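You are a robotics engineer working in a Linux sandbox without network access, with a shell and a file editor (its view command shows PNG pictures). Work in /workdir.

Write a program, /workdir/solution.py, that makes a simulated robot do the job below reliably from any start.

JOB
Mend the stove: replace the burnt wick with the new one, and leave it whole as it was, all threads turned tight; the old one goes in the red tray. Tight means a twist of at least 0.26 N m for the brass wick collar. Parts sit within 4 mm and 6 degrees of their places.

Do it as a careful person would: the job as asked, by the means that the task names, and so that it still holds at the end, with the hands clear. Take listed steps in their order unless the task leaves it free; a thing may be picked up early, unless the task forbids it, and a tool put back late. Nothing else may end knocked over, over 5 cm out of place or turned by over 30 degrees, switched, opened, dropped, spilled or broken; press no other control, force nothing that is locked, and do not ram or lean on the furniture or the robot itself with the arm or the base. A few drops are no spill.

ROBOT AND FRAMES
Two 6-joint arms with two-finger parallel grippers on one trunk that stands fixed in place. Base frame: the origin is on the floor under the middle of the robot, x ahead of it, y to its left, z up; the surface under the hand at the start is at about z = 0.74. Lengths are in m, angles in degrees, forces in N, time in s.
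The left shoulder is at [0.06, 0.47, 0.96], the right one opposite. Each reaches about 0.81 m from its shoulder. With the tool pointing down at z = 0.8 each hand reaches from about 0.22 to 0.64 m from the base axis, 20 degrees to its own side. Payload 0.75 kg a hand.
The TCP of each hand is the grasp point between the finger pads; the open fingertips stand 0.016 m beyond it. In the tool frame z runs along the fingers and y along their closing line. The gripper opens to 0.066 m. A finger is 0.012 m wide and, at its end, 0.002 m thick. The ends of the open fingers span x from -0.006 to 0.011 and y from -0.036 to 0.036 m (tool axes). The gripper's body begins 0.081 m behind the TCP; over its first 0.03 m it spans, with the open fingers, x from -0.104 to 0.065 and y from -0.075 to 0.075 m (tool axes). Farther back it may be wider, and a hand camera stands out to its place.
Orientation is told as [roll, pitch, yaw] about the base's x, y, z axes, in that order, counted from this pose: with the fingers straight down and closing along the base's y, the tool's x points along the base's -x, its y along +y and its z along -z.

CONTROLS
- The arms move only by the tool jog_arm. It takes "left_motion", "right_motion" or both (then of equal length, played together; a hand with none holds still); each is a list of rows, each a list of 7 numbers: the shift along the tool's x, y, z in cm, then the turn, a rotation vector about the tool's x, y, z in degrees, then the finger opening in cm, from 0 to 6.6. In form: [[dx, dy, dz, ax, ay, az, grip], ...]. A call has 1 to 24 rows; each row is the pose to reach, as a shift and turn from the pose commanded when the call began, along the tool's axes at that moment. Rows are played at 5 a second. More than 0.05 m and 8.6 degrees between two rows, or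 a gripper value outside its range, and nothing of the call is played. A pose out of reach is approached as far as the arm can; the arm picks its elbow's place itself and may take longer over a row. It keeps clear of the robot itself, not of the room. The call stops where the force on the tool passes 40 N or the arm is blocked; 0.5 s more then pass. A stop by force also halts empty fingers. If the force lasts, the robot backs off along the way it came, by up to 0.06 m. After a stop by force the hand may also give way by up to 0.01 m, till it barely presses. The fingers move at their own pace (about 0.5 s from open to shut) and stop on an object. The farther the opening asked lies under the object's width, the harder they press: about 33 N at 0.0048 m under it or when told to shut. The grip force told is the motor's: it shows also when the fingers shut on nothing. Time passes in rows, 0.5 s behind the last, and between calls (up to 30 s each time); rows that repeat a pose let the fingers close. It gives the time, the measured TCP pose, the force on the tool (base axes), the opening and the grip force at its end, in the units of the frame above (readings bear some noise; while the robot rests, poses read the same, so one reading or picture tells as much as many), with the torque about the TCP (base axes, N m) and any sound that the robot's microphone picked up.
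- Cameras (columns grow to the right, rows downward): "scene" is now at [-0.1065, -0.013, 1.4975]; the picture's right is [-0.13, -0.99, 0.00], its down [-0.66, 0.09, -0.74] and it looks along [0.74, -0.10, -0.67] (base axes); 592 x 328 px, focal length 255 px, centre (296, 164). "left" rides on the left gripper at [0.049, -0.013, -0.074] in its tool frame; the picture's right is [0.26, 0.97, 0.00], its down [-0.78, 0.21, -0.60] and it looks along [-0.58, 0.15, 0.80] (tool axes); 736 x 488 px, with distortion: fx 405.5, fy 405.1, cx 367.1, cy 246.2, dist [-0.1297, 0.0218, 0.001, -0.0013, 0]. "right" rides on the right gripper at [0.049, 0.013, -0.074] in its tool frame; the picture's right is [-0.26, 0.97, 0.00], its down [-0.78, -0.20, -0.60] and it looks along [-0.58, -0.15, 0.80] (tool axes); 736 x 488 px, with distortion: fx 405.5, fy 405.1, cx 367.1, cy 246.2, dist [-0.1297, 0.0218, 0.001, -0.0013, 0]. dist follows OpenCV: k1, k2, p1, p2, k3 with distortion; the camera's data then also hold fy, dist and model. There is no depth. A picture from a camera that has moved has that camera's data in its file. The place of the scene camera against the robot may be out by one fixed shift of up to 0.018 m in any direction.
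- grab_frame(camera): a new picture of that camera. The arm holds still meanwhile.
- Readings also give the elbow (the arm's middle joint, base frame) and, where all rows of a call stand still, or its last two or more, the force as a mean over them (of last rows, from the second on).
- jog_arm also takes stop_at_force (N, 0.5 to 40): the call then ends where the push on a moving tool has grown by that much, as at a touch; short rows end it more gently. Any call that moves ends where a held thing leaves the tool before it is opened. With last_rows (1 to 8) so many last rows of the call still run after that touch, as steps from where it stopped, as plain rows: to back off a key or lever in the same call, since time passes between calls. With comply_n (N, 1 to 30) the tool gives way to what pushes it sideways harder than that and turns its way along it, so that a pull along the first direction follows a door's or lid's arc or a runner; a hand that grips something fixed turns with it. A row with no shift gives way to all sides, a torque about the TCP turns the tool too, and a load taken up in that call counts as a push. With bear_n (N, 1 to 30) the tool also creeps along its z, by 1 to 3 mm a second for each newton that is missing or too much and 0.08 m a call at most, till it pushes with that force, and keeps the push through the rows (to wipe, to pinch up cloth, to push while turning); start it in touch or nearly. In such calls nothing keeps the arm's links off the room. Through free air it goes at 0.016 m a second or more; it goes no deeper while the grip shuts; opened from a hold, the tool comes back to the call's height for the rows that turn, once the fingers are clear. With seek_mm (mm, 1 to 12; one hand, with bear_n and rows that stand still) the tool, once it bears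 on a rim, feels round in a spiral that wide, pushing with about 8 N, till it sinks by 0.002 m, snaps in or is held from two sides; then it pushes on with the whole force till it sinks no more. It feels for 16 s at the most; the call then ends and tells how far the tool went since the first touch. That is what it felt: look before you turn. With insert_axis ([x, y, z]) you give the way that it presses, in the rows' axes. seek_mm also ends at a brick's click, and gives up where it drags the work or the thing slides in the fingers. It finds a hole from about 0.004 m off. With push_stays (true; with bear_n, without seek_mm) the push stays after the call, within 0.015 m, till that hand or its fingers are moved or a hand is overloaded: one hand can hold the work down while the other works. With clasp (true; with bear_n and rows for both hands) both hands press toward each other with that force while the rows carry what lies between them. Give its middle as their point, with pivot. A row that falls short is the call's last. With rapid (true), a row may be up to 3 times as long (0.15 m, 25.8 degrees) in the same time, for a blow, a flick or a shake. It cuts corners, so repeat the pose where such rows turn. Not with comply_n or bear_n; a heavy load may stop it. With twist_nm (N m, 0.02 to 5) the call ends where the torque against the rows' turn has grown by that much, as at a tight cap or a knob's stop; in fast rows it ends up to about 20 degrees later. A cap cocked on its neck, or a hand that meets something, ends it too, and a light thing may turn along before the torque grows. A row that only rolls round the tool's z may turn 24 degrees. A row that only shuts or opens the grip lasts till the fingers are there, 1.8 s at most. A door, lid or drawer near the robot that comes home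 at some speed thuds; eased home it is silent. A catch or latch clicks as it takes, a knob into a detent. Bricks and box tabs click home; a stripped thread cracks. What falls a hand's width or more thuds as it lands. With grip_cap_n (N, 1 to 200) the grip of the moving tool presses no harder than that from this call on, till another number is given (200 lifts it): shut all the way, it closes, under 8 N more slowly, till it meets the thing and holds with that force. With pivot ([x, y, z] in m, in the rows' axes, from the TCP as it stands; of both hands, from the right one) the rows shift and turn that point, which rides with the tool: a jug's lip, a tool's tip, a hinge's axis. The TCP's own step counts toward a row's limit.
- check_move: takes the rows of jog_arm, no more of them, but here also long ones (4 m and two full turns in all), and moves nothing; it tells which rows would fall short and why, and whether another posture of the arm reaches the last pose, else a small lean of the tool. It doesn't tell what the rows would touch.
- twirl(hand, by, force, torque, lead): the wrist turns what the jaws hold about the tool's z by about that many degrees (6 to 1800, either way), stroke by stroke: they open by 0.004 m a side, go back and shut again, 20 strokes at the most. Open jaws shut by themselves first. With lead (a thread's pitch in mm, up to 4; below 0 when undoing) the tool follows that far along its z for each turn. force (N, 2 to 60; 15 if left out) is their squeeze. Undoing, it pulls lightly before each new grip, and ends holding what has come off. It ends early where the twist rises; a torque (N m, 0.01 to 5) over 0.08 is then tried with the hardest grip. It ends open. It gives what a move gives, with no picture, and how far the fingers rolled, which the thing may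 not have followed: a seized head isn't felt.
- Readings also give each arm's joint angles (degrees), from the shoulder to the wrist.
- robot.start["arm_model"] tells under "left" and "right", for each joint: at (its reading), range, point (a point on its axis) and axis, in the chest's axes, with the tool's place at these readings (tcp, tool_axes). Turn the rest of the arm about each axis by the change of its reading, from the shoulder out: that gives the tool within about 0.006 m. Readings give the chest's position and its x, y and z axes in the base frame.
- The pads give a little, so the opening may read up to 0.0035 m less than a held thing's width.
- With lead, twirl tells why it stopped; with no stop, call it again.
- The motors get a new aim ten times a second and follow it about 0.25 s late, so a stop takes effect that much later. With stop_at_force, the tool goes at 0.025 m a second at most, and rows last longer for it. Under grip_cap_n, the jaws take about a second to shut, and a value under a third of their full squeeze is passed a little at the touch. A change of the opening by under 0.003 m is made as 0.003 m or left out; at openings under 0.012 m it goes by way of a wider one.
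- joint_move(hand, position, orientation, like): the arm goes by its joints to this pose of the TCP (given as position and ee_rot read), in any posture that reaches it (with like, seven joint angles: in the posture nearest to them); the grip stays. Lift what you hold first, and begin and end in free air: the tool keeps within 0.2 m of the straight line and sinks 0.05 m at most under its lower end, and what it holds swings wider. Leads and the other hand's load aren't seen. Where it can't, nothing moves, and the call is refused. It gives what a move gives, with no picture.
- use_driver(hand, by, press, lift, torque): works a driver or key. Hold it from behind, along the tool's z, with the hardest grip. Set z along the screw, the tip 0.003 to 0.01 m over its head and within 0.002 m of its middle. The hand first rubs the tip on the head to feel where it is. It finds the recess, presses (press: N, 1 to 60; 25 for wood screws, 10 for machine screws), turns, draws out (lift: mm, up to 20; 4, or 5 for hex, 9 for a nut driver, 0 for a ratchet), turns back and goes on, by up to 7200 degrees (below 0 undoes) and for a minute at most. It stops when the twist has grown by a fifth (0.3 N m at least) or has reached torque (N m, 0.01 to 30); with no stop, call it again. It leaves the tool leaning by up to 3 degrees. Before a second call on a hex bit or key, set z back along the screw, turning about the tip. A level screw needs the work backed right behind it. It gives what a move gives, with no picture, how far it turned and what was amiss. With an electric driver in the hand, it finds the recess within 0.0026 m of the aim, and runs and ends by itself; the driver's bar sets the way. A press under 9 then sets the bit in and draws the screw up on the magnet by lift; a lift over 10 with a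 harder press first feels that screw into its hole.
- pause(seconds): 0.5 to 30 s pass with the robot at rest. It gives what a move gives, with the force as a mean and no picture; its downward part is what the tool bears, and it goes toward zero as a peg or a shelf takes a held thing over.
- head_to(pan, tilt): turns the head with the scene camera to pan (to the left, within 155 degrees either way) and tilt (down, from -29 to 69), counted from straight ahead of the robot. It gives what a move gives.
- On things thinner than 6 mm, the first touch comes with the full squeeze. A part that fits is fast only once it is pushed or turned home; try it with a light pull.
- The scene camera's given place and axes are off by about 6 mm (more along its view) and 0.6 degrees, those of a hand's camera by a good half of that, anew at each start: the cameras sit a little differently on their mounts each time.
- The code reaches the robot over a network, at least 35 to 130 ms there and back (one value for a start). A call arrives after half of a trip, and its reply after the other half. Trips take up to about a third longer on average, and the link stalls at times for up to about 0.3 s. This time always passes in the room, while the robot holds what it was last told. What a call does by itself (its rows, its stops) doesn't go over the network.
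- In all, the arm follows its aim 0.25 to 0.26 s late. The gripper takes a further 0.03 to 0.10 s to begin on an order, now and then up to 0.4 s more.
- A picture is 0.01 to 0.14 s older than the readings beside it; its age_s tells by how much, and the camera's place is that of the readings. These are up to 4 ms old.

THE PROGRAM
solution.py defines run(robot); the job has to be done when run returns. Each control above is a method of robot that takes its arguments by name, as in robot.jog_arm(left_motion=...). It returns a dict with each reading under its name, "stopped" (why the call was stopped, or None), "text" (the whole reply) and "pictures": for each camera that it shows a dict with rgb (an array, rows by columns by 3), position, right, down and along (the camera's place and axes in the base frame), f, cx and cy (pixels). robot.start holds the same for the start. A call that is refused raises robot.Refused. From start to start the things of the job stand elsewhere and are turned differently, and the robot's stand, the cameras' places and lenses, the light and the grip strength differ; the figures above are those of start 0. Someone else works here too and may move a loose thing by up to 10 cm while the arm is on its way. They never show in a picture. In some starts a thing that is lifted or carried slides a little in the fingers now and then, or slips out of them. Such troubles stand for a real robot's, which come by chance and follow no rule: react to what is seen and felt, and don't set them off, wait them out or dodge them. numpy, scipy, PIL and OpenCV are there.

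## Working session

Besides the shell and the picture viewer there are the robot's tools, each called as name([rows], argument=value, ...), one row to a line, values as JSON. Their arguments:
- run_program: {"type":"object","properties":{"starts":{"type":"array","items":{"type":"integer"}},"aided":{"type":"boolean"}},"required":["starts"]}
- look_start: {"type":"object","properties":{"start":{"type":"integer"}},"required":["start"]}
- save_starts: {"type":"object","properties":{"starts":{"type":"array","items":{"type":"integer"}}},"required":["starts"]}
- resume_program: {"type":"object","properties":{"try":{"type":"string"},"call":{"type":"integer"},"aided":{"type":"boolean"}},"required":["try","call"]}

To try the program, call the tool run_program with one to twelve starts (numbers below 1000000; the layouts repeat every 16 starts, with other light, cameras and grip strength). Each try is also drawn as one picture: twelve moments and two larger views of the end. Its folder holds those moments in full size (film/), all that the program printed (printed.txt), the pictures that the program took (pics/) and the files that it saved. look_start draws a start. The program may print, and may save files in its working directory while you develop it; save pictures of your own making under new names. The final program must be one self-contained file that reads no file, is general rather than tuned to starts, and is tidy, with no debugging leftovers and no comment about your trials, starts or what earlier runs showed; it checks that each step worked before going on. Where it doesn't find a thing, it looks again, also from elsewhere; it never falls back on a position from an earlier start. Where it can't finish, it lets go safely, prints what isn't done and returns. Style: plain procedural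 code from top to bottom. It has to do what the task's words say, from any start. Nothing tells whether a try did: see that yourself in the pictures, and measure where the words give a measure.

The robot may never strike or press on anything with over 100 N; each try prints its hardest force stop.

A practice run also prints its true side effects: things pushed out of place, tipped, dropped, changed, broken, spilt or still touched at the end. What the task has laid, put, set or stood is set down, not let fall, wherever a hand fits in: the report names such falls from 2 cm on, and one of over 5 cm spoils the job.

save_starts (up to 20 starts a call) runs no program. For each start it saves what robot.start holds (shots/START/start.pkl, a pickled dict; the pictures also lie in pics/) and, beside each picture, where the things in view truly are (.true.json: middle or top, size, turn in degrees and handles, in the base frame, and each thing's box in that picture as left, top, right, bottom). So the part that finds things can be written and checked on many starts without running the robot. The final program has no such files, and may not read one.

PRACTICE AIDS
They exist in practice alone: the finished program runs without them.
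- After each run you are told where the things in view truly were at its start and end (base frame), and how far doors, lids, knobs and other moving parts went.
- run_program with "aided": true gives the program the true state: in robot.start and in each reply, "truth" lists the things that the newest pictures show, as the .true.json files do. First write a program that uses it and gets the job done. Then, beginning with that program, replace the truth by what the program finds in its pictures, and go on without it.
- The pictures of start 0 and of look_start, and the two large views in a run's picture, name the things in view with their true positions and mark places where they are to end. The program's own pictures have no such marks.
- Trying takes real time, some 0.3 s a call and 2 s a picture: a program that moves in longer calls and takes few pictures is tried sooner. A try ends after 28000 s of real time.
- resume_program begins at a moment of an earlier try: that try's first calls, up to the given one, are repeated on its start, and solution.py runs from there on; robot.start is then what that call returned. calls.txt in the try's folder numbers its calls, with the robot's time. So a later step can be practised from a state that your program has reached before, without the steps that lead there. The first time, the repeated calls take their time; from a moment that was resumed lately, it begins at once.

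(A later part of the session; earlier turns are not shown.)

run_program(starts=[210,211,212,213,214,215,216,217,218,219,220,221], aided=true)

```text
start 210: the program ran to its end; ended at 271 s after 115 calls; force stops 0; side effects: none; picture: runs/050_start210/film.png
truly, at the start (base frame, m): new wick middle [0.328, 0.069, 0.763], turned 120.0 degrees; flame spreader middle [0.55, 0.25, 0.86], turned -90.0 degrees; burner cone middle [0.55, 0.25, 0.844], turned -90.0 degrees; stove chimney middle [0.55, 0.25, 0.85], turned -90.0 degrees; stove top plate middle [0.55, 0.25, 0.902], turned -90.0 degrees; iron pan rest middle [0.55, 0.25, 0.913], turned -90.0 degrees; stove scrap top [0.533, 0.032, 0.744], turned 96.0 degrees; red tray middle [0.533, 0.032, 0.755], turned 96.0 degrees; paraffin stove tank middle [0.539, 0.251, 0.799], turned -90.0 degrees
truly, at the end (base frame, m): new wick middle [0.328, 0.069, 0.763], turned 120.0 degrees; flame spreader middle [0.393, 0.338, 0.76], turned -87.0 degrees; burner cone middle [0.464, 0.431, 0.781], turned -72.0 degrees; stove chimney middle [0.401, 0.65, 0.794], turned -26.0 degrees; stove top plate middle [0.592, 0.791, 0.75], turned -31.0 degrees; iron pan rest middle [0.592, 0.53, 0.754], turned -40.0 degrees; brass wick collar middle [0.55, 0.25, 0.829], turned -90.0 degrees; burnt wick middle [0.55, 0.25, 0.838], turned -90.0 degrees; stove scrap top [0.533, 0.032, 0.744], turned 96.0 degrees; paraffin stove tank middle [0.539, 0.251, 0.799], turned -90.0 degrees
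Stopped: the left hand cannot reach [0.482 0.372 0.785].
Not done: taking the stove apart, putting the burnt wick in the red tray, fitting the new wick, screwing the collar tight, putting the stove together.

start 211: the program ran to its end; ended at 528 s after 193 calls; force stops 0; side effects: none; picture: runs/050_start211/film.png
truly, at the start (base frame, m): new wick middle [0.313, 0.023, 0.763], turned 125.0 degrees; flame spreader middle [0.55, 0.2, 0.86], turned -90.0 degrees; burner cone middle [0.55, 0.2, 0.844], turned -90.0 degrees; stove chimney middle [0.55, 0.2, 0.85], turned -90.0 degrees; stove top plate middle [0.55, 0.2, 0.902], turned -90.0 degrees; iron pan rest middle [0.55, 0.2, 0.913], turned -90.0 degrees; stove scrap top [0.536, -0.007, 0.744], turned -55.0 degrees; red tray middle [0.536, -0.007, 0.755], turned -55.0 degrees; paraffin stove tank middle [0.539, 0.201, 0.799], turned -90.0 degrees
truly, at the end (base frame, m): new wick middle [0.313, 0.023, 0.763], turned 125.0 degrees; flame spreader middle [0.552, 0.2, 0.86], turned -92.0 degrees; burner cone middle [0.442, 0.471, 0.781], turned -75.0 degrees; stove chimney middle [0.393, 0.597, 0.794], turned -26.0 degrees; stove top plate middle [0.615, 0.681, 0.75], turned -37.0 degrees; iron pan rest middle [0.595, 0.47, 0.754], turned -43.0 degrees; brass wick collar middle [0.552, 0.2, 0.829], turned -91.0 degrees; burnt wick middle [0.552, 0.2, 0.838], turned -91.0 degrees; stove scrap top [0.536, -0.007, 0.744], turned -55.0 degrees
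Trying again: the flame spreader cannot be taken from where it seems to be to its place.
Not done: taking the stove apart, putting the burnt wick in the red tray, fitting the new wick, screwing the collar tight, putting the stove together.

start 212: the program ran to its end; ended at 368 s after 145 calls; force stops 0; side effects: none; picture: runs/050_start212/film.png
truly, at the start (base frame, m): new wick middle [0.459, 0.044, 0.763], turned -76.0 degrees; flame spreader middle [0.55, 0.3, 0.86], turned -90.0 degrees; burner cone middle [0.55, 0.3, 0.844], turned -90.0 degrees; stove chimney middle [0.55, 0.3, 0.85], turned -90.0 degrees; stove top plate middle [0.55, 0.3, 0.902], turned -90.0 degrees; iron pan rest middle [0.55, 0.3, 0.913], turned -90.0 degrees; stove scrap top [0.604, -0.051, 0.744], turned -88.0 degrees; paraffin stove tank middle [0.538, 0.301, 0.799], turned -90.0 degrees; red tray middle [0.604, -0.051, 0.755], turned -88.0 degrees
truly, at the end (base frame, m): new wick middle [0.459, 0.044, 0.763], turned -76.0 degrees; flame spreader middle [0.551, 0.3, 0.86], turned 134.0 degrees; burner cone middle [0.424, 0.502, 0.781], turned -67.0 degrees; stove chimney middle [0.402, 0.702, 0.794], turned -26.0 degrees; stove top plate middle [0.633, 0.744, 0.75], turned -39.0 degrees; iron pan rest middle [0.581, 0.541, 0.754], turned -38.0 degrees; brass wick collar middle [0.55, 0.3, 0.829], turned -90.0 degrees; burnt wick middle [0.55, 0.3, 0.838], turned -90.0 degrees; stove scrap top [0.604, -0.051, 0.744], turned -88.0 degrees; paraffin stove tank middle [0.539, 0.301, 0.799], turned -90.0 degrees
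Trying again: the flame spreader cannot be taken from where it seems to be to its place.
Not done: taking the stove apart, putting the burnt wick in the red tray, fitting the new wick, screwing the collar tight, putting the stove together.

start 213: the program ran to its end; ended at 350 s after 138 calls; force stops 0; side effects: none; picture: runs/050_start213/film.png
truly, at the start (base frame, m): new wick middle [0.387, 0.224, 0.763], turned 14.0 degrees; flame spreader middle [0.55, 0.3, 0.86], turned -90.0 degrees; burner cone middle [0.55, 0.3, 0.844], turned -90.0 degrees; stove chimney middle [0.55, 0.3, 0.85], turned -90.0 degrees; stove top plate middle [0.55, 0.3, 0.902], turned -90.0 degrees; iron pan rest middle [0.55, 0.3, 0.913], turned -90.0 degrees; stove scrap top [0.547, 0.028, 0.744], turned 112.0 degrees; paraffin stove tank middle [0.539, 0.301, 0.799], turned -90.0 degrees; red tray middle [0.547, 0.028, 0.755], turned 112.0 degrees
truly, at the end (base frame, m): new wick middle [0.387, 0.224, 0.763], turned 14.0 degrees; flame spreader middle [0.55, 0.3, 0.86], turned 45.0 degrees; burner cone middle [0.319, 0.308, 0.781], turned -102.0 degrees; stove chimney middle [0.397, 0.7, 0.794], turned -27.0 degrees; stove top plate middle [0.585, 0.56, 0.75], turned -54.0 degrees; iron pan rest middle [0.33, 0.077, 0.754], turned -99.0 degrees; brass wick collar middle [0.55, 0.3, 0.829], turned -90.0 degrees; burnt wick middle [0.55, 0.3, 0.838], turned -90.0 degrees; stove scrap top [0.547, 0.028, 0.744], turned 112.0 degrees; paraffin stove tank middle [0.539, 0.301, 0.799], turned -90.0 degrees
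Trying again: the flame spreader cannot be taken from where it seems to be to its place.
Not done: taking the stove apart, putting the burnt wick in the red tray, fitting the new wick, screwing the collar tight, putting the stove together.

start 214: the program ran to its end; ended at 726 s after 211 calls; force stops 0; side effects: none; picture: runs/050_start214/film.png
truly, at the start (base frame, m): new wick middle [0.599, 0.053, 0.763], turned 166.0 degrees; flame spreader middle [0.55, 0.2, 0.86], turned -90.0 degrees; burner cone middle [0.55, 0.2, 0.844], turned -90.0 degrees; stove chimney middle [0.55, 0.2, 0.85], turned -90.0 degrees; stove top plate middle [0.55, 0.2, 0.902], turned -90.0 degrees; iron pan rest middle [0.55, 0.2, 0.913], turned -90.0 degrees; stove scrap top [0.536, -0.078, 0.744], turned -57.0 degrees; red tray middle [0.536, -0.078, 0.755], turned -57.0 degrees; paraffin stove tank middle [0.539, 0.201, 0.799], turned -90.0 degrees
truly, at the end (base frame, m): new wick middle [0.599, 0.053, 0.763], turned 166.0 degrees; flame spreader middle [0.457, 0.134, 0.755], turned -137.0 degrees; burner cone middle [0.46, 0.377, 0.781], turned -74.0 degrees; stove chimney middle [0.398, 0.6, 0.794], turned -30.0 degrees; stove top plate middle [0.621, 0.68, 0.75], turned -38.0 degrees; iron pan rest middle [0.599, 0.468, 0.754], turned -45.0 degrees; brass wick collar middle [0.55, 0.2, 0.829], turned -90.0 degrees; burnt wick middle [0.55, 0.2, 0.838], turned -90.0 degrees; stove scrap top [0.536, -0.078, 0.744], turned -57.0 degrees; paraffin stove tank middle [0.539, 0.201, 0.799], turned -90.0 degrees
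Stopped: the flame spreader is nowhere to be found.
Not done: taking the stove apart, putting the burnt wick in the red tray, fitting the new wick, screwing the collar tight, putting the stove together.

start 215: the program ran to its end; ended at 1716 s after 548 calls; force stops 0; side effects: none; picture: runs/050_start215/film.png
truly, at the start (base frame, m): new wick middle [0.387, 0.021, 0.763], turned 65.0 degrees; flame spreader middle [0.55, 0.25, 0.86], turned -90.0 degrees; burner cone middle [0.55, 0.25, 0.844], turned -90.0 degrees; stove chimney middle [0.55, 0.25, 0.85], turned -90.0 degrees; stove top plate middle [0.55, 0.25, 0.902], turned -90.0 degrees; iron pan rest middle [0.55, 0.25, 0.913], turned -90.0 degrees; stove scrap top [0.575, -0.007, 0.744], turned 57.0 degrees; red tray middle [0.575, -0.007, 0.755], turned 57.0 degrees; paraffin stove tank middle [0.538, 0.251, 0.799], turned -90.0 degrees
truly, at the end (base frame, m): new wick middle [0.387, 0.021, 0.763], turned 65.0 degrees; flame spreader middle [0.509, 0.367, 0.755], turned -20.0 degrees; burner cone middle [0.461, 0.439, 0.781], turned -75.0 degrees; stove chimney middle [0.402, 0.649, 0.794], turned -24.0 degrees; stove top plate middle [0.593, 0.788, 0.75], turned -30.0 degrees; iron pan rest middle [0.594, 0.53, 0.754], turned -39.0 degrees; brass wick collar middle [0.55, 0.25, 0.829], turned -90.0 degrees; burnt wick middle [0.55, 0.25, 0.838], turned -90.0 degrees; stove scrap top [0.575, -0.007, 0.744], turned 57.0 degrees; paraffin stove tank middle [0.538, 0.251, 0.799], turned -90.0 degrees
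Trying again: the chimney slipped out of the fingers.
Trying again: the flame spreader cannot be taken from where it seems to be to its place.
Trying again: the flame spreader cannot be taken from where it seems to be to its place.
Trying again: the flame spreader cannot be taken from where it seems to be to its place.
Trying again: the fingers did not close on the flame spreader as they should.
Trying again: the fingers did not close on the flame spreader as they should.
Trying again: the flame spreader is not where it should be.
Trying again: the flame spreader is not where it should be.
Trying again: the flame spreader cannot be taken from where it seems to be to its place.
Trying again: the fingers did not close on the flame spreader as they should.
Trying again: the fingers did not close on the flame spreader as they should.
Trying again: the fingers did not close on the flame spreader as they should.
Trying again: the flame spreader is not where it should be.
Trying again: the fingers did not close on the flame spreader as they should.
Trying again: the flame spreader is not where it should be.
Trying again: the fingers did not close on the flame spreader as they should.
Trying again: the fingers did not close on the flame spreader as they should.
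Trying again: the fingers did not close on the flame spreader as they should.
Stopped: the flame spreader could not be brought to its place.
Not done: taking the stove apart, putting the burnt wick in the red tray, fitting the new wick, screwing the collar tight, putting the stove together.

start 216: the program ran to its end; ended at 667 s after 202 calls; force stops 0; side effects: none; picture: runs/050_start216/film.png
truly, at the start (base frame, m): new wick middle [0.348, 0.071, 0.763], turned -36.0 degrees; flame spreader middle [0.55, 0.3, 0.86], turned -90.0 degrees; burner cone middle [0.55, 0.3, 0.844], turned -90.0 degrees; stove chimney middle [0.55, 0.3, 0.85], turned -90.0 degrees; stove top plate middle [0.55, 0.3, 0.902], turned -90.0 degrees; iron pan rest middle [0.55, 0.3, 0.913], turned -90.0 degrees; stove scrap top [0.552, 0.035, 0.744], turned -113.0 degrees; red tray middle [0.552, 0.035, 0.755], turned -113.0 degrees
truly, at the end (base frame, m): new wick middle [0.348, 0.071, 0.763], turned -36.0 degrees; flame spreader middle [0.55, 0.3, 0.86], turned -90.0 degrees; burner cone middle [0.226, 0.386, 0.774], turned -22.0 degrees; stove chimney middle [0.393, 0.697, 0.794], turned -26.0 degrees; stove top plate middle [0.622, 0.743, 0.75], turned -38.0 degrees; iron pan rest middle [0.602, 0.472, 0.754], turned -37.0 degrees; brass wick collar middle [0.55, 0.3, 0.829], turned -90.0 degrees; stove scrap top [0.552, 0.035, 0.744], turned -113.0 degrees; paraffin stove tank middle [0.539, 0.301, 0.799], turned -90.0 degrees
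Stopped: the burner cone is nowhere to be found.
Not done: taking the stove apart, putting the burnt wick in the red tray, fitting the new wick, screwing the collar tight, putting the stove together.

start 217: the program ran to its end; ended at 236 s after 90 calls; force stops 0; side effects: none; picture: runs/050_start217/film.png
truly, at the start (base frame, m): new wick middle [0.398, 0.026, 0.763], turned 147.0 degrees; flame spreader middle [0.55, 0.2, 0.86], turned -90.0 degrees; burner cone middle [0.55, 0.2, 0.844], turned -90.0 degrees; stove chimney middle [0.55, 0.2, 0.85], turned -90.0 degrees; stove top plate middle [0.55, 0.2, 0.902], turned -90.0 degrees; iron pan rest middle [0.55, 0.2, 0.913], turned -90.0 degrees; stove scrap top [0.581, 0.015, 0.744], turned 88.0 degrees; paraffin stove tank middle [0.539, 0.201, 0.799], turned -90.0 degrees; red tray middle [0.581, 0.015, 0.755], turned 88.0 degrees
truly, at the end (base frame, m): new wick middle [0.393, 0.024, 0.763], turned 146.0 degrees; flame spreader middle [0.55, 0.2, 0.86], turned -90.0 degrees; burner cone middle [0.479, 0.063, 0.781], turned -71.0 degrees; stove chimney middle [0.4, 0.601, 0.794], turned -27.0 degrees; stove top plate middle [0.62, 0.681, 0.75], turned -37.0 degrees; iron pan rest middle [0.6, 0.469, 0.754], turned -46.0 degrees; brass wick collar middle [0.55, 0.2, 0.829], turned -90.0 degrees; burnt wick middle [0.55, 0.2, 0.838], turned -90.0 degrees; stove scrap top [0.583, 0.015, 0.744], turned 87.0 degrees; paraffin stove tank middle [0.539, 0.201, 0.799], turned -90.0 degrees
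Not done: taking the stove apart, putting the burnt wick in the red tray, fitting the new wick, screwing the collar tight, putting the stove together.

start 218: the program ran to its end; ended at 786 s after 333 calls; force stops 0; side effects: none; picture: runs/050_start218/film.png
truly, at the start (base frame, m): new wick middle [0.398, -0.048, 0.763], turned 166.0 degrees; flame spreader middle [0.55, 0.25, 0.86], turned -90.0 degrees; burner cone middle [0.55, 0.25, 0.844], turned -90.0 degrees; stove chimney middle [0.55, 0.25, 0.85], turned -90.0 degrees; stove top plate middle [0.55, 0.25, 0.902], turned -90.0 degrees; iron pan rest middle [0.55, 0.25, 0.913], turned -90.0 degrees; stove scrap top [0.527, -0.009, 0.744], turned -120.0 degrees; red tray middle [0.527, -0.009, 0.755], turned -120.0 degrees; paraffin stove tank middle [0.538, 0.251, 0.799], turned -90.0 degrees
truly, at the end (base frame, m): new wick middle [0.398, -0.048, 0.763], turned 166.0 degrees; flame spreader middle [0.394, 0.341, 0.76], turned -87.0 degrees; burner cone middle [0.468, 0.433, 0.781], turned -71.0 degrees; stove chimney middle [0.409, 0.653, 0.794], turned -24.0 degrees; stove top plate middle [0.602, 0.788, 0.75], turned -32.0 degrees; iron pan rest middle [0.599, 0.529, 0.754], turned -40.0 degrees; brass wick collar middle [0.581, 0.232, 0.835], turned 10.0 degrees; burnt wick middle [0.582, 0.232, 0.838], turned -38.0 degrees; stove scrap top [0.527, -0.009, 0.744], turned -120.0 degrees; paraffin stove tank middle [0.575, 0.222, 0.799], turned -28.0 degrees
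Trying again: the wick collar is not where it should be.
Trying again: the wick collar is not where it should be.
Trying again: the wick collar is not where it should be.
Stopped: the wick collar slipped out of the fingers.
Not done: taking the stove apart, putting the burnt wick in the red tray, fitting the new wick, screwing the collar tight, putting the stove together.

start 219: the program ran to its end; ended at 615 s after 259 calls; force stops 0; side effects: none; picture: runs/050_start219/film.png
truly, at the start (base frame, m): new wick middle [0.413, -0.036, 0.763], turned -50.0 degrees; flame spreader middle [0.55, 0.2, 0.86], turned -90.0 degrees; burner cone middle [0.55, 0.2, 0.844], turned -90.0 degrees; stove chimney middle [0.55, 0.2, 0.85], turned -90.0 degrees; stove top plate middle [0.55, 0.2, 0.902], turned -90.0 degrees; iron pan rest middle [0.55, 0.2, 0.913], turned -90.0 degrees; stove scrap top [0.583, -0.153, 0.744], turned -79.0 degrees; paraffin stove tank middle [0.538, 0.201, 0.799], turned -90.0 degrees; red tray middle [0.583, -0.153, 0.755], turned -79.0 degrees
truly, at the end (base frame, m): new wick middle [0.413, -0.036, 0.763], turned -50.0 degrees; flame spreader middle [0.381, 0.313, 0.755], turned -91.0 degrees; burner cone middle [0.466, 0.381, 0.781], turned -74.0 degrees; stove chimney middle [0.404, 0.601, 0.794], turned -28.0 degrees; stove top plate middle [0.62, 0.68, 0.75], turned -37.0 degrees; iron pan rest middle [0.602, 0.47, 0.754], turned -45.0 degrees; brass wick collar middle [0.32, 0.014, 0.765], turned 10.0 degrees; burnt wick middle [0.549, 0.201, 0.838], turned -86.0 degrees; stove scrap top [0.583, -0.153, 0.744], turned -79.0 degrees; paraffin stove tank middle [0.538, 0.201, 0.799], turned -90.0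 degrees
Trying again: the wick collar cannot be taken from where it seems to be to its place.
Not done: taking the stove apart, putting the burnt wick in the red tray, fitting the new wick, screwing the collar tight, putting the stove together.

start 220: the program ran to its end; ended at 447 s after 199 calls; force stops 0; side effects: none; picture: runs/050_start220/film.png
truly, at the start (base frame, m): new wick middle [0.529, -0.108, 0.763], turned -30.0 degrees; flame spreader middle [0.55, 0.15, 0.86], turned -90.0 degrees; burner cone middle [0.55, 0.15, 0.844], turned -90.0 degrees; stove chimney middle [0.55, 0.15, 0.85], turned -90.0 degrees; stove top plate middle [0.55, 0.15, 0.902], turned -90.0 degrees; iron pan rest middle [0.55, 0.15, 0.913], turned -90.0 degrees; stove scrap top [0.373, -0.14, 0.744], turned 45.0 degrees; red tray middle [0.373, -0.14, 0.755], turned 45.0 degrees; paraffin stove tank middle [0.538, 0.151, 0.799], turned -90.0 degrees
truly, at the end (base frame, m): new wick middle [0.529, -0.108, 0.763], turned -30.0 degrees; flame spreader middle [0.394, 0.243, 0.76], turned -93.0 degrees; burner cone middle [0.468, 0.331, 0.781], turned -75.0 degrees; stove chimney middle [0.411, 0.554, 0.794], turned -31.0 degrees; stove top plate middle [0.632, 0.63, 0.75], turned -34.0 degrees; iron pan rest middle [0.606, 0.419, 0.754], turned -51.0 degrees; brass wick collar middle [0.543, 0.143, 0.835], turned -61.0 degrees; burnt wick middle [0.543, 0.143, 0.838], turned -69.0 degrees; stove scrap top [0.373, -0.14, 0.744], turned 45.0 degrees
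Stopped: the wick collar slipped out of the fingers.
Not done: taking the stove apart, putting the burnt wick in the red tray, fitting the new wick, screwing the collar tight, putting the stove together.

start 221: the program ran to its end; ended at 468 s after 197 calls; force stops 0; side effects: none; picture: runs/050_start221/film.png
truly, at the start (base frame, m): new wick middle [0.582, 0.095, 0.763], turned 59.0 degrees; flame spreader middle [0.55, 0.25, 0.86], turned -90.0 degrees; burner cone middle [0.55, 0.25, 0.844], turned -90.0 degrees; stove chimney middle [0.55, 0.25, 0.85], turned -90.0 degrees; stove top plate middle [0.55, 0.25, 0.902], turned -90.0 degrees; iron pan rest middle [0.55, 0.25, 0.913], turned -90.0 degrees; stove scrap top [0.377, 0.055, 0.744], turned -91.0 degrees; red tray middle [0.377, 0.055, 0.755], turned -91.0 degrees; paraffin stove tank middle [0.539, 0.251, 0.799], turned -90.0 degrees
truly, at the end (base frame, m): new wick middle [0.582, 0.095, 0.763], turned 59.0 degrees; flame spreader middle [0.394, 0.337, 0.76], turned -87.0 degrees; burner cone middle [0.462, 0.429, 0.781], turned -71.0 degrees; stove chimney middle [0.399, 0.649, 0.794], turned -23.0 degrees; stove top plate middle [0.59, 0.793, 0.75], turned -31.0 degrees; iron pan rest middle [0.589, 0.529, 0.754], turned -40.0 degrees; brass wick collar middle [0.361, 0.239, 0.765], turned -71.0 degrees; burnt wick middle [0.374, 0.049, 0.767], turned -134.0 degrees; stove scrap top [0.378, 0.054, 0.744], turned -91.0 degrees; paraffin stove tank middle [0.54, 0.252, 0.799], turned -91.0 degrees
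Not done: taking the stove apart, putting the burnt wick in the red tray, fitting the new wick, screwing the collar tight, putting the stove together.
```

```bash
cd /workdir; awk '/unscrew_collar/{c++} c>=1' runs/050_start218/dbg.txt | grep -v "look \|settle\|set_fingers\|let_go\|come_in\|travel(" | sed 's/  */ /g; s/calls [0-9]* //' | cut -c1-210 | awk '/try_to_bring\(wick collar,tank/{p=1} p' | head -150
```

```text
try_to_bring(wick collar,tank,30.0) [call 149 t 337 real 592]
 set_down(left,tank,.) [call 149 t 337 real 592]
 observe_held(.,left) -> True at [552.8 251.3 882.4] tilt 1.0 last sh 0.78 n 229 moved [ 1.3 -0.2 -0. ] [0.3 0.1 0. ] at [552.8 251.3 882.4] tilt 1.0 yaw -49.2 truth d=[-1. 1. 1.] tilt 1 yaw -51.0
 observe(.,tank,.,.,.) -> True sh 0.78 n 147 moved [-1.7 1. 1.3] [-0.1 -0.4 -0. ] at [551. 252. 741.6] tilt 0.4 yaw -90.5 truth d=[ 11. 0. -26.] tilt 0 yaw -91.0
 lower(left,.,0.033) [call 152 t 344 real 601]
 move(left,.) -> p=[551.3 250.1 889. ] err=[-0.1 -1.2 -5.2] 0.4deg F=[1.4, -0.4, -0.9] Tz=0.04 gap=46.3 q6=0.7
 move(left,.,{'step': 0.004}) -> p=[553.3 251. 885.2] err=[ 1.9 -0.4 10.1] 0.9deg F=[-4.2, 1.5, 2.4] Tz=0.01 gap=46.3 q6=0.7
 wiggle(left,.,0.004) [call 157 t 354 real 612]
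 move(left,.,.,.,.,.,.,.,.,.,.,.,.,.,.) -> p=[550.7 252.3 885.4] err=[-0.7 1. 4.1] 0.1deg F=[-5.1, 3.0, -1.6] Tz=-0.01 gap=46.3 q6=0.7
 move(left,.,{'step': 0.004}) -> p=[552.9 250.9 883.2] err=[ 1.5 -0.5 8.1] 0.7deg F=[3.3, -1.0, 5.2] Tz=-0.02 gap=46.3 q6=0.7
 move(left,.,{'step': 0.004}) -> p=[552.7 250.6 870.7] err=[ 1.3 -0.7 19.5] 1.1deg F=[-4.0, 3.0, 15.5] Tz=-0.01 gap=46.3 q6=0.7
 wiggle(left,.,0.004) [call 160 t 364 real 625]
 move(left,.,.,.,.,.,.,.,.,.,.,.,.,.,.) -> p=[551.8 250.6 871. ] err=[ 0.4 -0.8 4.3] 0.6deg F=[-0.1, 0.8, 0.1] Tz=0.02 gap=46.3 q6=0.6
 move(left,.,{'step': 0.004}) -> p=[552.5 250.8 870. ] err=[ 1.1 -0.6 18.8] 1.2deg F=[-3.9, 1.0, 14.8] Tz=0.01 gap=46.3 q6=0.6
 move(left,.) -> p=[551.3 251.8 873.4] err=[-0.1 0.4 3.4] 0.3deg F=[-0.4, 0.4, -0.2] Tz=0.01 gap=46.3 q6=0.6
 lower(left,.,0.033) -> True
 press(left,0.0) -> p=[552. 251.4 872.3] err=[ 0.7 -0.4 -1.1] 0.3deg F=[4.1, -1.4, -0.1] Tz=-0.01 gap=46.3 q6=0.7
 move(left,.) -> p=[549.2 253.2 910.9] err=[-1.6 0.8 -3.6] 0.8deg F=[-4.0, 2.0, -0.6] Tz=0.01 gap=64.2 q6=0.5
 observe(.,tank,.,.,.) -> False sh 0.23 n 97 moved [-1.1 0.6 1.7] [ 0.1 0.1 -0. ] at [552.5 251. 742.5] tilt 0.3 yaw -90.5 truth d=[ 13. -1. -25.] tilt 0 yaw -91.0
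 observe(.,wick collar,.,.,{'least': 0.27}) -> False sh 0.15 n 31 moved [-0.7 -1.4 -0.2] [-0.8 0.5 0. ] at [552.9 251.1 812.5] tilt 0.3 yaw -49.2 truth d=[ -0. 0. -16.] tilt 12 yaw -53.0
 !! set_down(left,tank,.) the wick collar is not where it should be
 find(tank) [call 167 t 378 real 645]
 inspect(tank,.,0.16,0.32) [call 167 t 378 real 645]
 search(.,tank,.,0.16) -> []
 inspect(tank,.,0.16,0.32) -> False
 search(.,tank,.,0.75) -> ['sh 0.45 li 0.67 n 92 [553. 252. 741.] tilt 0 yaw 0']
 inspect(tank,.,0.06,0.28) [call 172 t 389 real 660]
 search(.,tank,.,0.06) -> []
 inspect(tank,.,0.06,0.28) -> False
 search(.,tank,.,0.75) -> ['sh 0.42 li 0.64 n 87 [548. 250. 740.] tilt 1 yaw 1']
 inspect(tank,.,0.06,0.28) [call 177 t 401 real 679]
 search(.,tank,.,0.06) -> []
 inspect(tank,.,0.06,0.28) -> False
 inspect(tank,.,0.16,0.34) [call 179 t 406 real 686]
 search(.,tank,.,0.16) -> []
 inspect(tank,.,0.16,0.34) -> False
 inspect(tank,.,0.16,0.34) [call 181 t 410 real 697]
 search(.,tank,.,0.16) -> ['sh 0.56 li 0.57 n 193 [554. 251. 740.] tilt 0 yaw -0']
 note_found(tank,.) -> fallen False on None truth d=[ 14. -1. -27.] tilt 0 yaw -91.0
 inspect(tank,.,0.16,0.34) -> True
 find(wick collar) [call 183 t 416 real 708]
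 inspect(wick collar,.,0.16,0.32) [call 183 t 416 real 708]
 observe(.,tank,.,.,.) -> True sh 0.50 n 198 moved [-1.6 0.4 -0.1] [ 0. -0. -0.] at [552.3 251.3 740.3] tilt 0.0 yaw -90.5 truth d=[ 12. -1. -27.] tilt 0 yaw -91.0
 search(.,wick collar,.,0.16) -> ['sh 0.85 li 0.60 n 98 [547. 254. 830.] tilt 12 yaw 0', 'sh 0.51 li 0.65 n 53 [560. 250. 818.] tilt 9 yaw -0', 'sh 0.57 li 0.54 n 42 [552. 252. 850.] tilt 170 yaw -179']
 triangulate(wick collar,.,.,.) -> sh 0.85 0.87 ev 134 [553. 252. 855.] tilt 12
 triangulate(wick collar,.,.,.) -> sh 0.85 0.87 ev 135 [553. 252. 855.] tilt 12
 triangulate(wick collar,.,.,.) -> sh 0.57 0.55 ev 36 [548. 253. 825.] tilt 169
 triangulate(wick collar,.,.,.) -> sh 0.39 0.29 ev 1 [562. 250. 850.] tilt 146
 triangulate(wick collar,.,.,.) -> sh 0.29 0.23 ev -12 [560. 250. 854.] tilt 52
 triangulate(wick collar,.,.,.) -> sh 0.84 0.87 ev 132 [553. 252. 855.] tilt 12
 note_found(wick collar,.) -> fallen True on None truth d=[-0. 1. 1.] tilt 12 yaw -53.0
 inspect(wick collar,.,0.16,0.32) -> True
 grasp(wick collar,tank) [call 187 t 437 real 741]
 choose_pick(wick collar,tank) -> left top lean 10 world lean 2 q [23. 46. 55. 3. 80. -5.] cpu 79
 observe(.,wick collar,.,.,{'least': 0.27}) -> True sh 0.93 n 223 moved [-0.6 0. 0. ] [-0.3 -0. 0.1] at [547.3 253.6 829.7] tilt 12.3 yaw -50.6 truth d=[-1. 1. 1.] tilt 12 yaw -53.0
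 move(left,.) -> p=[559.1 249.9 899.8] err=[-0.7 0.7 -2.8] 0.5deg F=[-1.5, 0.9, -0.2] Tz=-0.01 gap=64.2 q6=-4.7
 move(left,.) -> p=[560. 248.5 870.1] err=[ 1.6 -0.8 -0.6] 0.6deg F=[6.1, -3.0, -1.0] Tz=-0.01 gap=64.2 q6=-4.6
 lift_off(left) [call 196 t 456 real 759]
 move(left,.,.,{'step': 0.007}) -> p=[557. 250. 925.6] err=[-1.4 0.8 -3.8] 0.7deg F=[-3.1, 0.8, -2.6] Tz=0.03 gap=46.8 q6=-4.3
 set_down(left,tank,.) [call 197 t 460 real 763]
 observe_held(.,left) -> True at [554.3 250.7 881.2] tilt 0.1 last sh 0.83 n 261 moved [-0.7 0.2 0.4] [-0.2 -0.1 0. ] at [554.3 250.7 881.2] tilt 0.1 yaw -50.8 truth d=[-1. 1. 1.] tilt 0 yaw -52.0
 observe(.,tank,.,.,.) -> True sh 0.80 n 100 moved [-2.3 0.8 1.5] [-0.4 -0.2 0. ] at [551.7 251.5 741.9] tilt 0.5 yaw -90.4 truth d=[ 12. -0. -26.] tilt 0 yaw -91.0
 lower(left,.,0.033) [call 199 t 462 real 767]
 move(left,.) -> p=[558.8 248.6 895.1] err=[ 1.3 -0.7 2.8] 0.5deg F=[3.4, -1.9, -0.5] Tz=0.0 gap=46.8 q6=-3.8
 move(left,.,{'step': 0.004}) -> p=[560.9 247.5 883.6] err=[ 3.4 -1.8 10.3] 1.2deg F=[2.4, -1.5, 6.6] Tz=0.02 gap=46.8 q6=-3.7
 wiggle(left,.,0.004) [call 202 t 469 real 774]
 move(left,.,.,.,.,.,.,.,.,.,.,.,.,.,.) -> p=[556. 249.4 877.9] err=[-1.5 0.1 -1.7] 0.5deg F=[-0.7, 0.4, -1.1] Tz=-0.01 gap=46.8 q6=-3.8
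 move(left,.,{'step': 0.004}) -> p=[557.1 248.6 874.9] err=[-0.4 -0.7 1.6] 0.1deg F=[-1.1, -0.2, 0.2] Tz=0.03 gap=46.8 q6=-3.6
 move(left,.,{'step': 0.004}) -> p=[560.3 247.7 870. ] err=[ 2.8 -1.6 20.8] 1.5deg F=[-8.6, 4.0, 13.6] Tz=0.04 gap=46.3 q6=-3.6
 wiggle(left,.,0.004) [call 205 t 479 real 789]
 move(left,.,.,.,.,.,.,.,.,.,.,.,.,.,.) -> p=[559.1 249. 870.4] err=[ 1.6 -0.3 4.3] 0.6deg F=[1.1, -1.1, 1.9] Tz=0.0 gap=46.3 q6=-3.8
 move(left,.,{'step': 0.004}) -> p=[560.6 248.2 869.8] err=[ 3. -1.1 20.5] 1.5deg F=[-6.1, 3.7, 16.7] Tz=-0.01 gap=46.3 q6=-3.8
 move(left,.) -> p=[558.6 249. 872. ] err=[ 1. -0.4 2.2] 0.4deg F=[-1.4, 0.6, -1.1] Tz=0.0 gap=46.3 q6=-3.7
 lower(left,.,0.033) -> True
 press(left,0.0) -> p=[558.7 248.2 872. ] err=[ 0.1 -0.7 -0. ] 0.2deg F=[0.8, -0.2, 0.3] Tz=0.0 gap=46.3 q6=-3.7
 move(left,.) -> p=[550.9 251.6 910.4] err=[-0.6 0.3 -2.9] 0.3deg F=[-1.8, 0.1, -0.9] Tz=0.04 gap=64.5 q6=-3.8
 observe(.,tank,.,.,.) -> False sh 0.17 n 72 moved [-1.1 0.5 1.7] [ 0.1 0.2 -0. ] at [553.9 250.9 740.1] tilt 0.2 yaw -90.4 truth d=[ 14. -1. -27.] tilt 0 yaw -91.0
 observe(.,wick collar,.,.,{'least': 0.27}) -> False sh 0.11 n 23 moved [-1.5 -1.6 -0.3] [-1.1 0.8 -0. ] at [554.2 250.9 810.1] tilt 0.2 yaw -50.6 truth d=[ 2. -0. -20.] tilt 14 yaw -56.0
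 !! set_down(left,tank,.) the wick collar is not where it should be
 find(tank) [call 212 t 493 real 812]
 inspect(tank,.,0.16,0.32) [call 212 t 493 real 812]
 search(.,tank,.,0.16) -> []
 inspect(tank,.,0.16,0.32) -> False
 search(.,tank,.,0.75) -> ['sh 0.46 li 0.67 n 96 [553. 252. 740.] tilt 0 yaw 1']
 inspect(tank,.,0.06,0.28) [call 217 t 505 real 828]
 search(.,tank,.,0.06) -> []
 inspect(tank,.,0.06,0.28) -> False
 search(.,tank,.,0.75) -> ['sh 0.41 li 0.64 n 86 [546. 250. 740.] tilt 0 yaw 1']
 inspect(tank,.,0.06,0.28) [call 222 t 516 real 840]
 search(.,tank,.,0.06) -> []
 inspect(tank,.,0.06,0.28) -> False
 inspect(tank,.,0.16,0.34) [call 224 t 521 real 848]
 search(.,tank,.,0.16) -> []
 inspect(tank,.,0.16,0.34) -> False
 inspect(tank,.,0.16,0.34) [call 226 t 526 real 856]
 search(.,tank,.,0.16) -> ['sh 0.54 li 0.57 n 188 [554. 251. 740.] tilt 0 yaw -0']
 note_found(tank,.) -> fallen False on None truth d=[ 14. -1. -27.] tilt 0 yaw -91.0
 inspect(tank,.,0.16,0.34) -> True
 find(wick collar) [call 228 t 532 real 864]
 inspect(wick collar,.,0.16,0.32) [call 228 t 532 real 864]
 observe(.,tank,.,.,.) -> True sh 0.50 n 200 moved [-1.7 0.3 -0. ] [ 0.1 -0.1 -0.1] at [552.4 251.6 740.3] tilt 0.1 yaw -90.4 truth d=[ 12. -0. -27.] tilt 0 yaw -91.0
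 search(.,wick collar,.,0.16) -> ['sh 0.84 li 0.59 n 100 [547. 254. 831.] tilt 14 yaw -0', 'sh 0.39 li 0.65 n 40 [560. 249. 821.] tilt 4 yaw -0', 'sh 0.45 li 0.53 n 41 [552. 252. 857.] tilt 177 yaw -180']
 triangulate(wick collar,.,.,.) -> sh 0.85 0.85 ev 133 [552. 251. 857.] tilt 15
 triangulate(wick collar,.,.,.) -> sh 0.84 0.85 ev 132 [552. 251. 857.] tilt 15
 triangulate(wick collar,.,.,.) -> sh 0.44 0.35 ev 13 [551. 253. 830.] tilt 177
 triangulate(wick collar,.,.,.) -> sh 0.86 0.86 ev 133 [552. 251. 857.] tilt 15
 triangulate(wick collar,.,.,.) -> sh 0.41 0.20 ev -6 [552. 254. 828.] tilt 58
 note_found(wick collar,.) -> fallen True on None truth d=[0. 0. 1.] tilt 14 yaw -56.0
 inspect(wick collar,.,0.16,0.32) -> True
 grasp(wick collar,tank) [call 232 t 553 real 896]
 choose_pick(wick collar,tank) -> left top lean 10 world lean 5 q [23. 48. 51. 3. 85. -4.] cpu 110
 observe(.,wick collar,.,.,{'least': 0.27}) -> True sh 0.93 n 225 moved [-0.7 0.1 -0.3] [-0.1 0. 0. ] at [545.5 253.8 832.1] tilt 14.6 yaw -54.5 truth d=[-1. 0. 1.] tilt 14 yaw -56.0
 move(left,.) -> p=[559.4 247.6 900.8] err=[-0.9 0.4 -3.5] 0.7deg F=[0.6, -0.1, 0.1] Tz=0.0 gap=64.5 q6=-4.4
 move(left,.) -> p=[557.4 248.6 870.9] err=[-0.6 0.4 -1.6] 0.1deg F=[-0.9, -0.4, -0.1] Tz=0.03 gap=64.5 q6=-4.3
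 lift_off(left) [call 240 t 570 real 911]
 move(left,.,.,{'step': 0.007}) -> p=[557.6 248.8 925.8] err=[-0.3 0.5 -1.7] 0.2deg F=[-2.3, 0.6, -2.6] Tz=-0.03 gap=46.5 q6=-4.2
 set_down(left,tank,.) [call 241 t 573 real 916]
 observe_held(.,left) -> True at [553.1 253.1 877.1] tilt 1.0 last sh 0.76 n 241 moved [0.1 0.9 0.7] [ 0.3 0.3 -0.2] at [553.1 253.1 877.1] tilt 1.0 yaw -54.3 truth d=[-1. 1. 1.] tilt 1 yaw -54.0
 observe(.,tank,.,.,.) -> True sh 0.48 n 65 moved [-3. 0.3 2. ] [-0.3 -0.1 -0. ] at [551.2 251.4 742.4] tilt 0.3 yaw -90.3 truth d=[ 11. -0. -25.] tilt 0 yaw -91.0
 lower(left,.,0.033) [call 243 t 576 real 921]
 move(left,.) -> p=[558.9 250.4 891. ] err=[1.8 0.5 1.4] 0.5deg F=[3.7, -0.9, -0.4] Tz=0.0 gap=46.5 q6=-3.0
 move(left,.,{'step': 0.004}) -> p=[558.7 248.4 881.1] err=[ 1.7 -1.5 10.5] 1.1deg F=[-2.4, 0.6, 3.6] Tz=0.0 gap=46.5 q6=-2.5
 wiggle(left,.,0.004) [call 246 t 583 real 930]
 move(left,.,.,.,.,.,.,.,.,.,.,.,.,.,.) -> p=[554.8 249.7 876.1] err=[-2.3 -0.2 -1.1] 0.4deg F=[-0.3, 0.0, -1.2] Tz=0.02 gap=46.5 q6=-2.6
 move(left,.,{'step': 0.004}) -> p=[555.6 249.1 870.5] err=[-1.5 -0.8 -0.1] 0.2deg F=[1.1, 0.7, -0.4] Tz=0.02 gap=46.5 q6=-2.7
 move(left,.,{'step': 0.004}) -> p=[556.8 249. 867.3] err=[-0.3 -1. 20.7] 0.8deg F=[-13.9, 6.8, 16.5] Tz=0.04 gap=46.5 q6=-2.7
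 wiggle(left,.,0.004) [call 249 t 592 real 949]
 move(left,.,.,.,.,.,.,.,.,.,.,.,.,.,.) -> p=[556. 249.5 867. ] err=[-1.1 -0.4 3.7] 0.3deg F=[-3.0, 1.4, 1.1] Tz=-0.04 gap=46.5 q6=-2.6
 move(left,.,{'step': 0.004}) -> p=[556.6 249.2 866.6] err=[-0.4 -0.7 20. ] 0.8deg F=[-16.4, 7.0, 16.3] Tz=-0.01 gap=46.5 q6=-2.6
 move(left,.) -> p=[554.5 249.9 867.4] err=[-2.6 -0. 0.8] 0.3deg F=[-1.0, 0.3, -0.5] Tz=0.0 gap=46.5 q6=-2.6
 lower(left,.,0.033) -> True
 press(left,0.0) -> p=[554.8 249.9 867.6] err=[0.3 0. 0.2] 0.1deg F=[1.2, -0.6, -1.0] Tz=0.05 gap=46.5 q6=-2.6
 move(left,.) -> p=[546.4 252.4 905.8] err=[-1.6 0.4 -3.1] 0.6deg F=[-3.1, 1.4, -0.3] Tz=0.03 gap=64.5 q6=-2.7
 observe(.,tank,.,.,.) -> False sh 0.25 n 108 moved [-3.4 0. 1.4] [-0.1 -0.1 0. ] at [554.1 251.3 740. ] tilt 0.1 yaw -90.3 truth d=[ 13. -1. -27.] tilt 0 yaw -91.0
 observe(.,wick collar,.,.,{'least': 0.27}) -> False sh 0.16 n 37 moved [-1.9 -0.5 0.2] [0.4 1. 0. ] at [554.3 251.3 810. ] tilt 0.1 yaw -54.0 truth d=[ 3. 0. -15.] tilt 10 yaw -56.0
 !! set_down(left,tank,.) the wick collar is not where it should be
 find(tank) [call 256 t 606 real 978]
 inspect(tank,.,0.16,0.32) [call 256 t 606 real 978]
 search(.,tank,.,0.16) -> []
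 inspect(tank,.,0.16,0.32) -> False
 search(.,tank,.,0.75) -> ['sh 0.48 li 0.66 n 99 [553. 252. 740.] tilt 0 yaw 1']
 inspect(tank,.,0.06,0.28) [call 261 t 619 real 996]
 search(.,tank,.,0.06) -> []
 inspect(tank,.,0.06,0.28) -> False
 search(.,tank,.,0.75) -> ['sh 0.45 li 0.65 n 94 [546. 250. 740.] tilt 1 yaw 1', 'sh 0.45 li 0.25 n 94 [545. 249. 741.] tilt 0 yaw 1']
 inspect(tank,.,0.06,0.28) [call 266 t 630 real 1011]
 search(.,tank,.,0.06) -> []
 inspect(tank,.,0.06,0.28) -> False
 inspect(tank,.,0.06,0.28) [call 268 t 636 real 1019]
 search(.,tank,.,0.06) -> []
```

```bash
cd /workdir && for s in 218 220; do echo "=== $s"; awk '/FORCED second/{p=1} p' runs/050_start$s/dbg.txt | grep -v "look \|settle\|set_fingers\|let_go\|come_in\|travel(\|press(left,0\|move(left,.) " | sed 's/  */ /g; s/calls [0-9]* //; s/observe(.,//; s/,\.,\.,\.) -> /:/; s/,0.002,\.) -> /:/; s/sh 0\.[0-9]* n [0-9]* moved [^a]*at/at/' | cut -c1-150 | head -60; done
```

```text
=== 218
FORCED second unscrewing
unscrew_collar(left) [call 319 t 756 real 1206]
 grip_collar(left,-160.0) [call 319 t 756 real 1206]
 tank:True at [551.5 250.9 740.4] tilt 0.1 yaw -90.3 truth d=[ 10. -1. -27.] tilt 0 yaw -91.0
 tank:True at [550.3 251.4 742.3] tilt 0.1 yaw -90.3 truth d=[ 9. -1. -25.] tilt 0 yaw -91.0
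 wick collar:True at [551.1 251. 810.4] tilt 0.3 yaw -46.9 truth d=[-1. 0. 1.] tilt 0 yaw -54.0
 roll(left,-155.7452) -> p=[549. 251.2 852.8] err=[-1.1 0.1 0.4] 0.6deg F=[-1.9, 0.6, -0.6] Tz=0.07 gap=64.5 q6=-159.4
 tank:True at [552.6 250.6 742.4] tilt 0.2 yaw -90.6 truth d=[ 11. -1. -25.] tilt 0 yaw -91.0
 tank:True at [553.2 250.7 742.8] tilt 0.4 yaw -90.3 truth d=[ 12. -1. -25.] tilt 0 yaw -91.0
 wick collar:True at [552.3 250.5 810.4] tilt 0.2 yaw -47.2 truth d=[ 0. -0. 1.] tilt 0 yaw -54.0
 collar_height() -> 6.0
 collar_height() -> 6.0
 # 331 jog_arm stopped: stopped in row 13 (left hand): the held thing left the tool; the commanded pose is now the measured one {}
 !! roll(left,320.1504,{'step': 15}) the wick collar slipped out of the fingers
END t 786.1 real 1234 cpu 152
=== 220
FORCED second unscrewing
unscrew_collar(left) [call 183 t 412 real 647]
 grip_collar(left,-160.0) [call 183 t 412 real 647]
 tank:True at [552.2 154.3 741. ] tilt 0.4 yaw -88.3 truth d=[ 13. 2. -27.] tilt 0 yaw -90.0
 tank:True at [551.2 153.8 742.6] tilt 0.0 yaw -88.3 truth d=[ 12. 2. -25.] tilt 0 yaw -90.0
 wick collar:True at [551.9 153.6 810.9] tilt 0.2 yaw -13.5 truth d=[2. 4. 1.] tilt 0 yaw -23.0
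 roll(left,-155.8196) -> p=[551.2 154.4 850.6] err=[ 0.1 0.6 -2.4] 0.5deg F=[3.7, -1.5, -1.5] Tz=0.04 gap=64.5 q6=-159.6
 tank:True at [551.8 152. 742.5] tilt 0.4 yaw -88.9 truth d=[ 13. 0. -25.] tilt 0 yaw -90.0
 tank:True at [552.2 152.1 743. ] tilt 0.4 yaw -88.7 truth d=[ 13. 0. -25.] tilt 0 yaw -90.0
 wick collar:True at [551.4 152.3 810.7] tilt 0.5 yaw -14.1 truth d=[1. 2. 1.] tilt 0 yaw -23.0
 collar_height() -> 6.13
 collar_height() -> 6.13
 # 197 jog_arm stopped: stopped in row 8 (left hand): the held thing left the tool; the commanded pose is now the measured one {}
 !! roll(left,319.977,{'step': 15}) the wick collar slipped out of the fingers
END t 446.6 real 678 cpu 51
```

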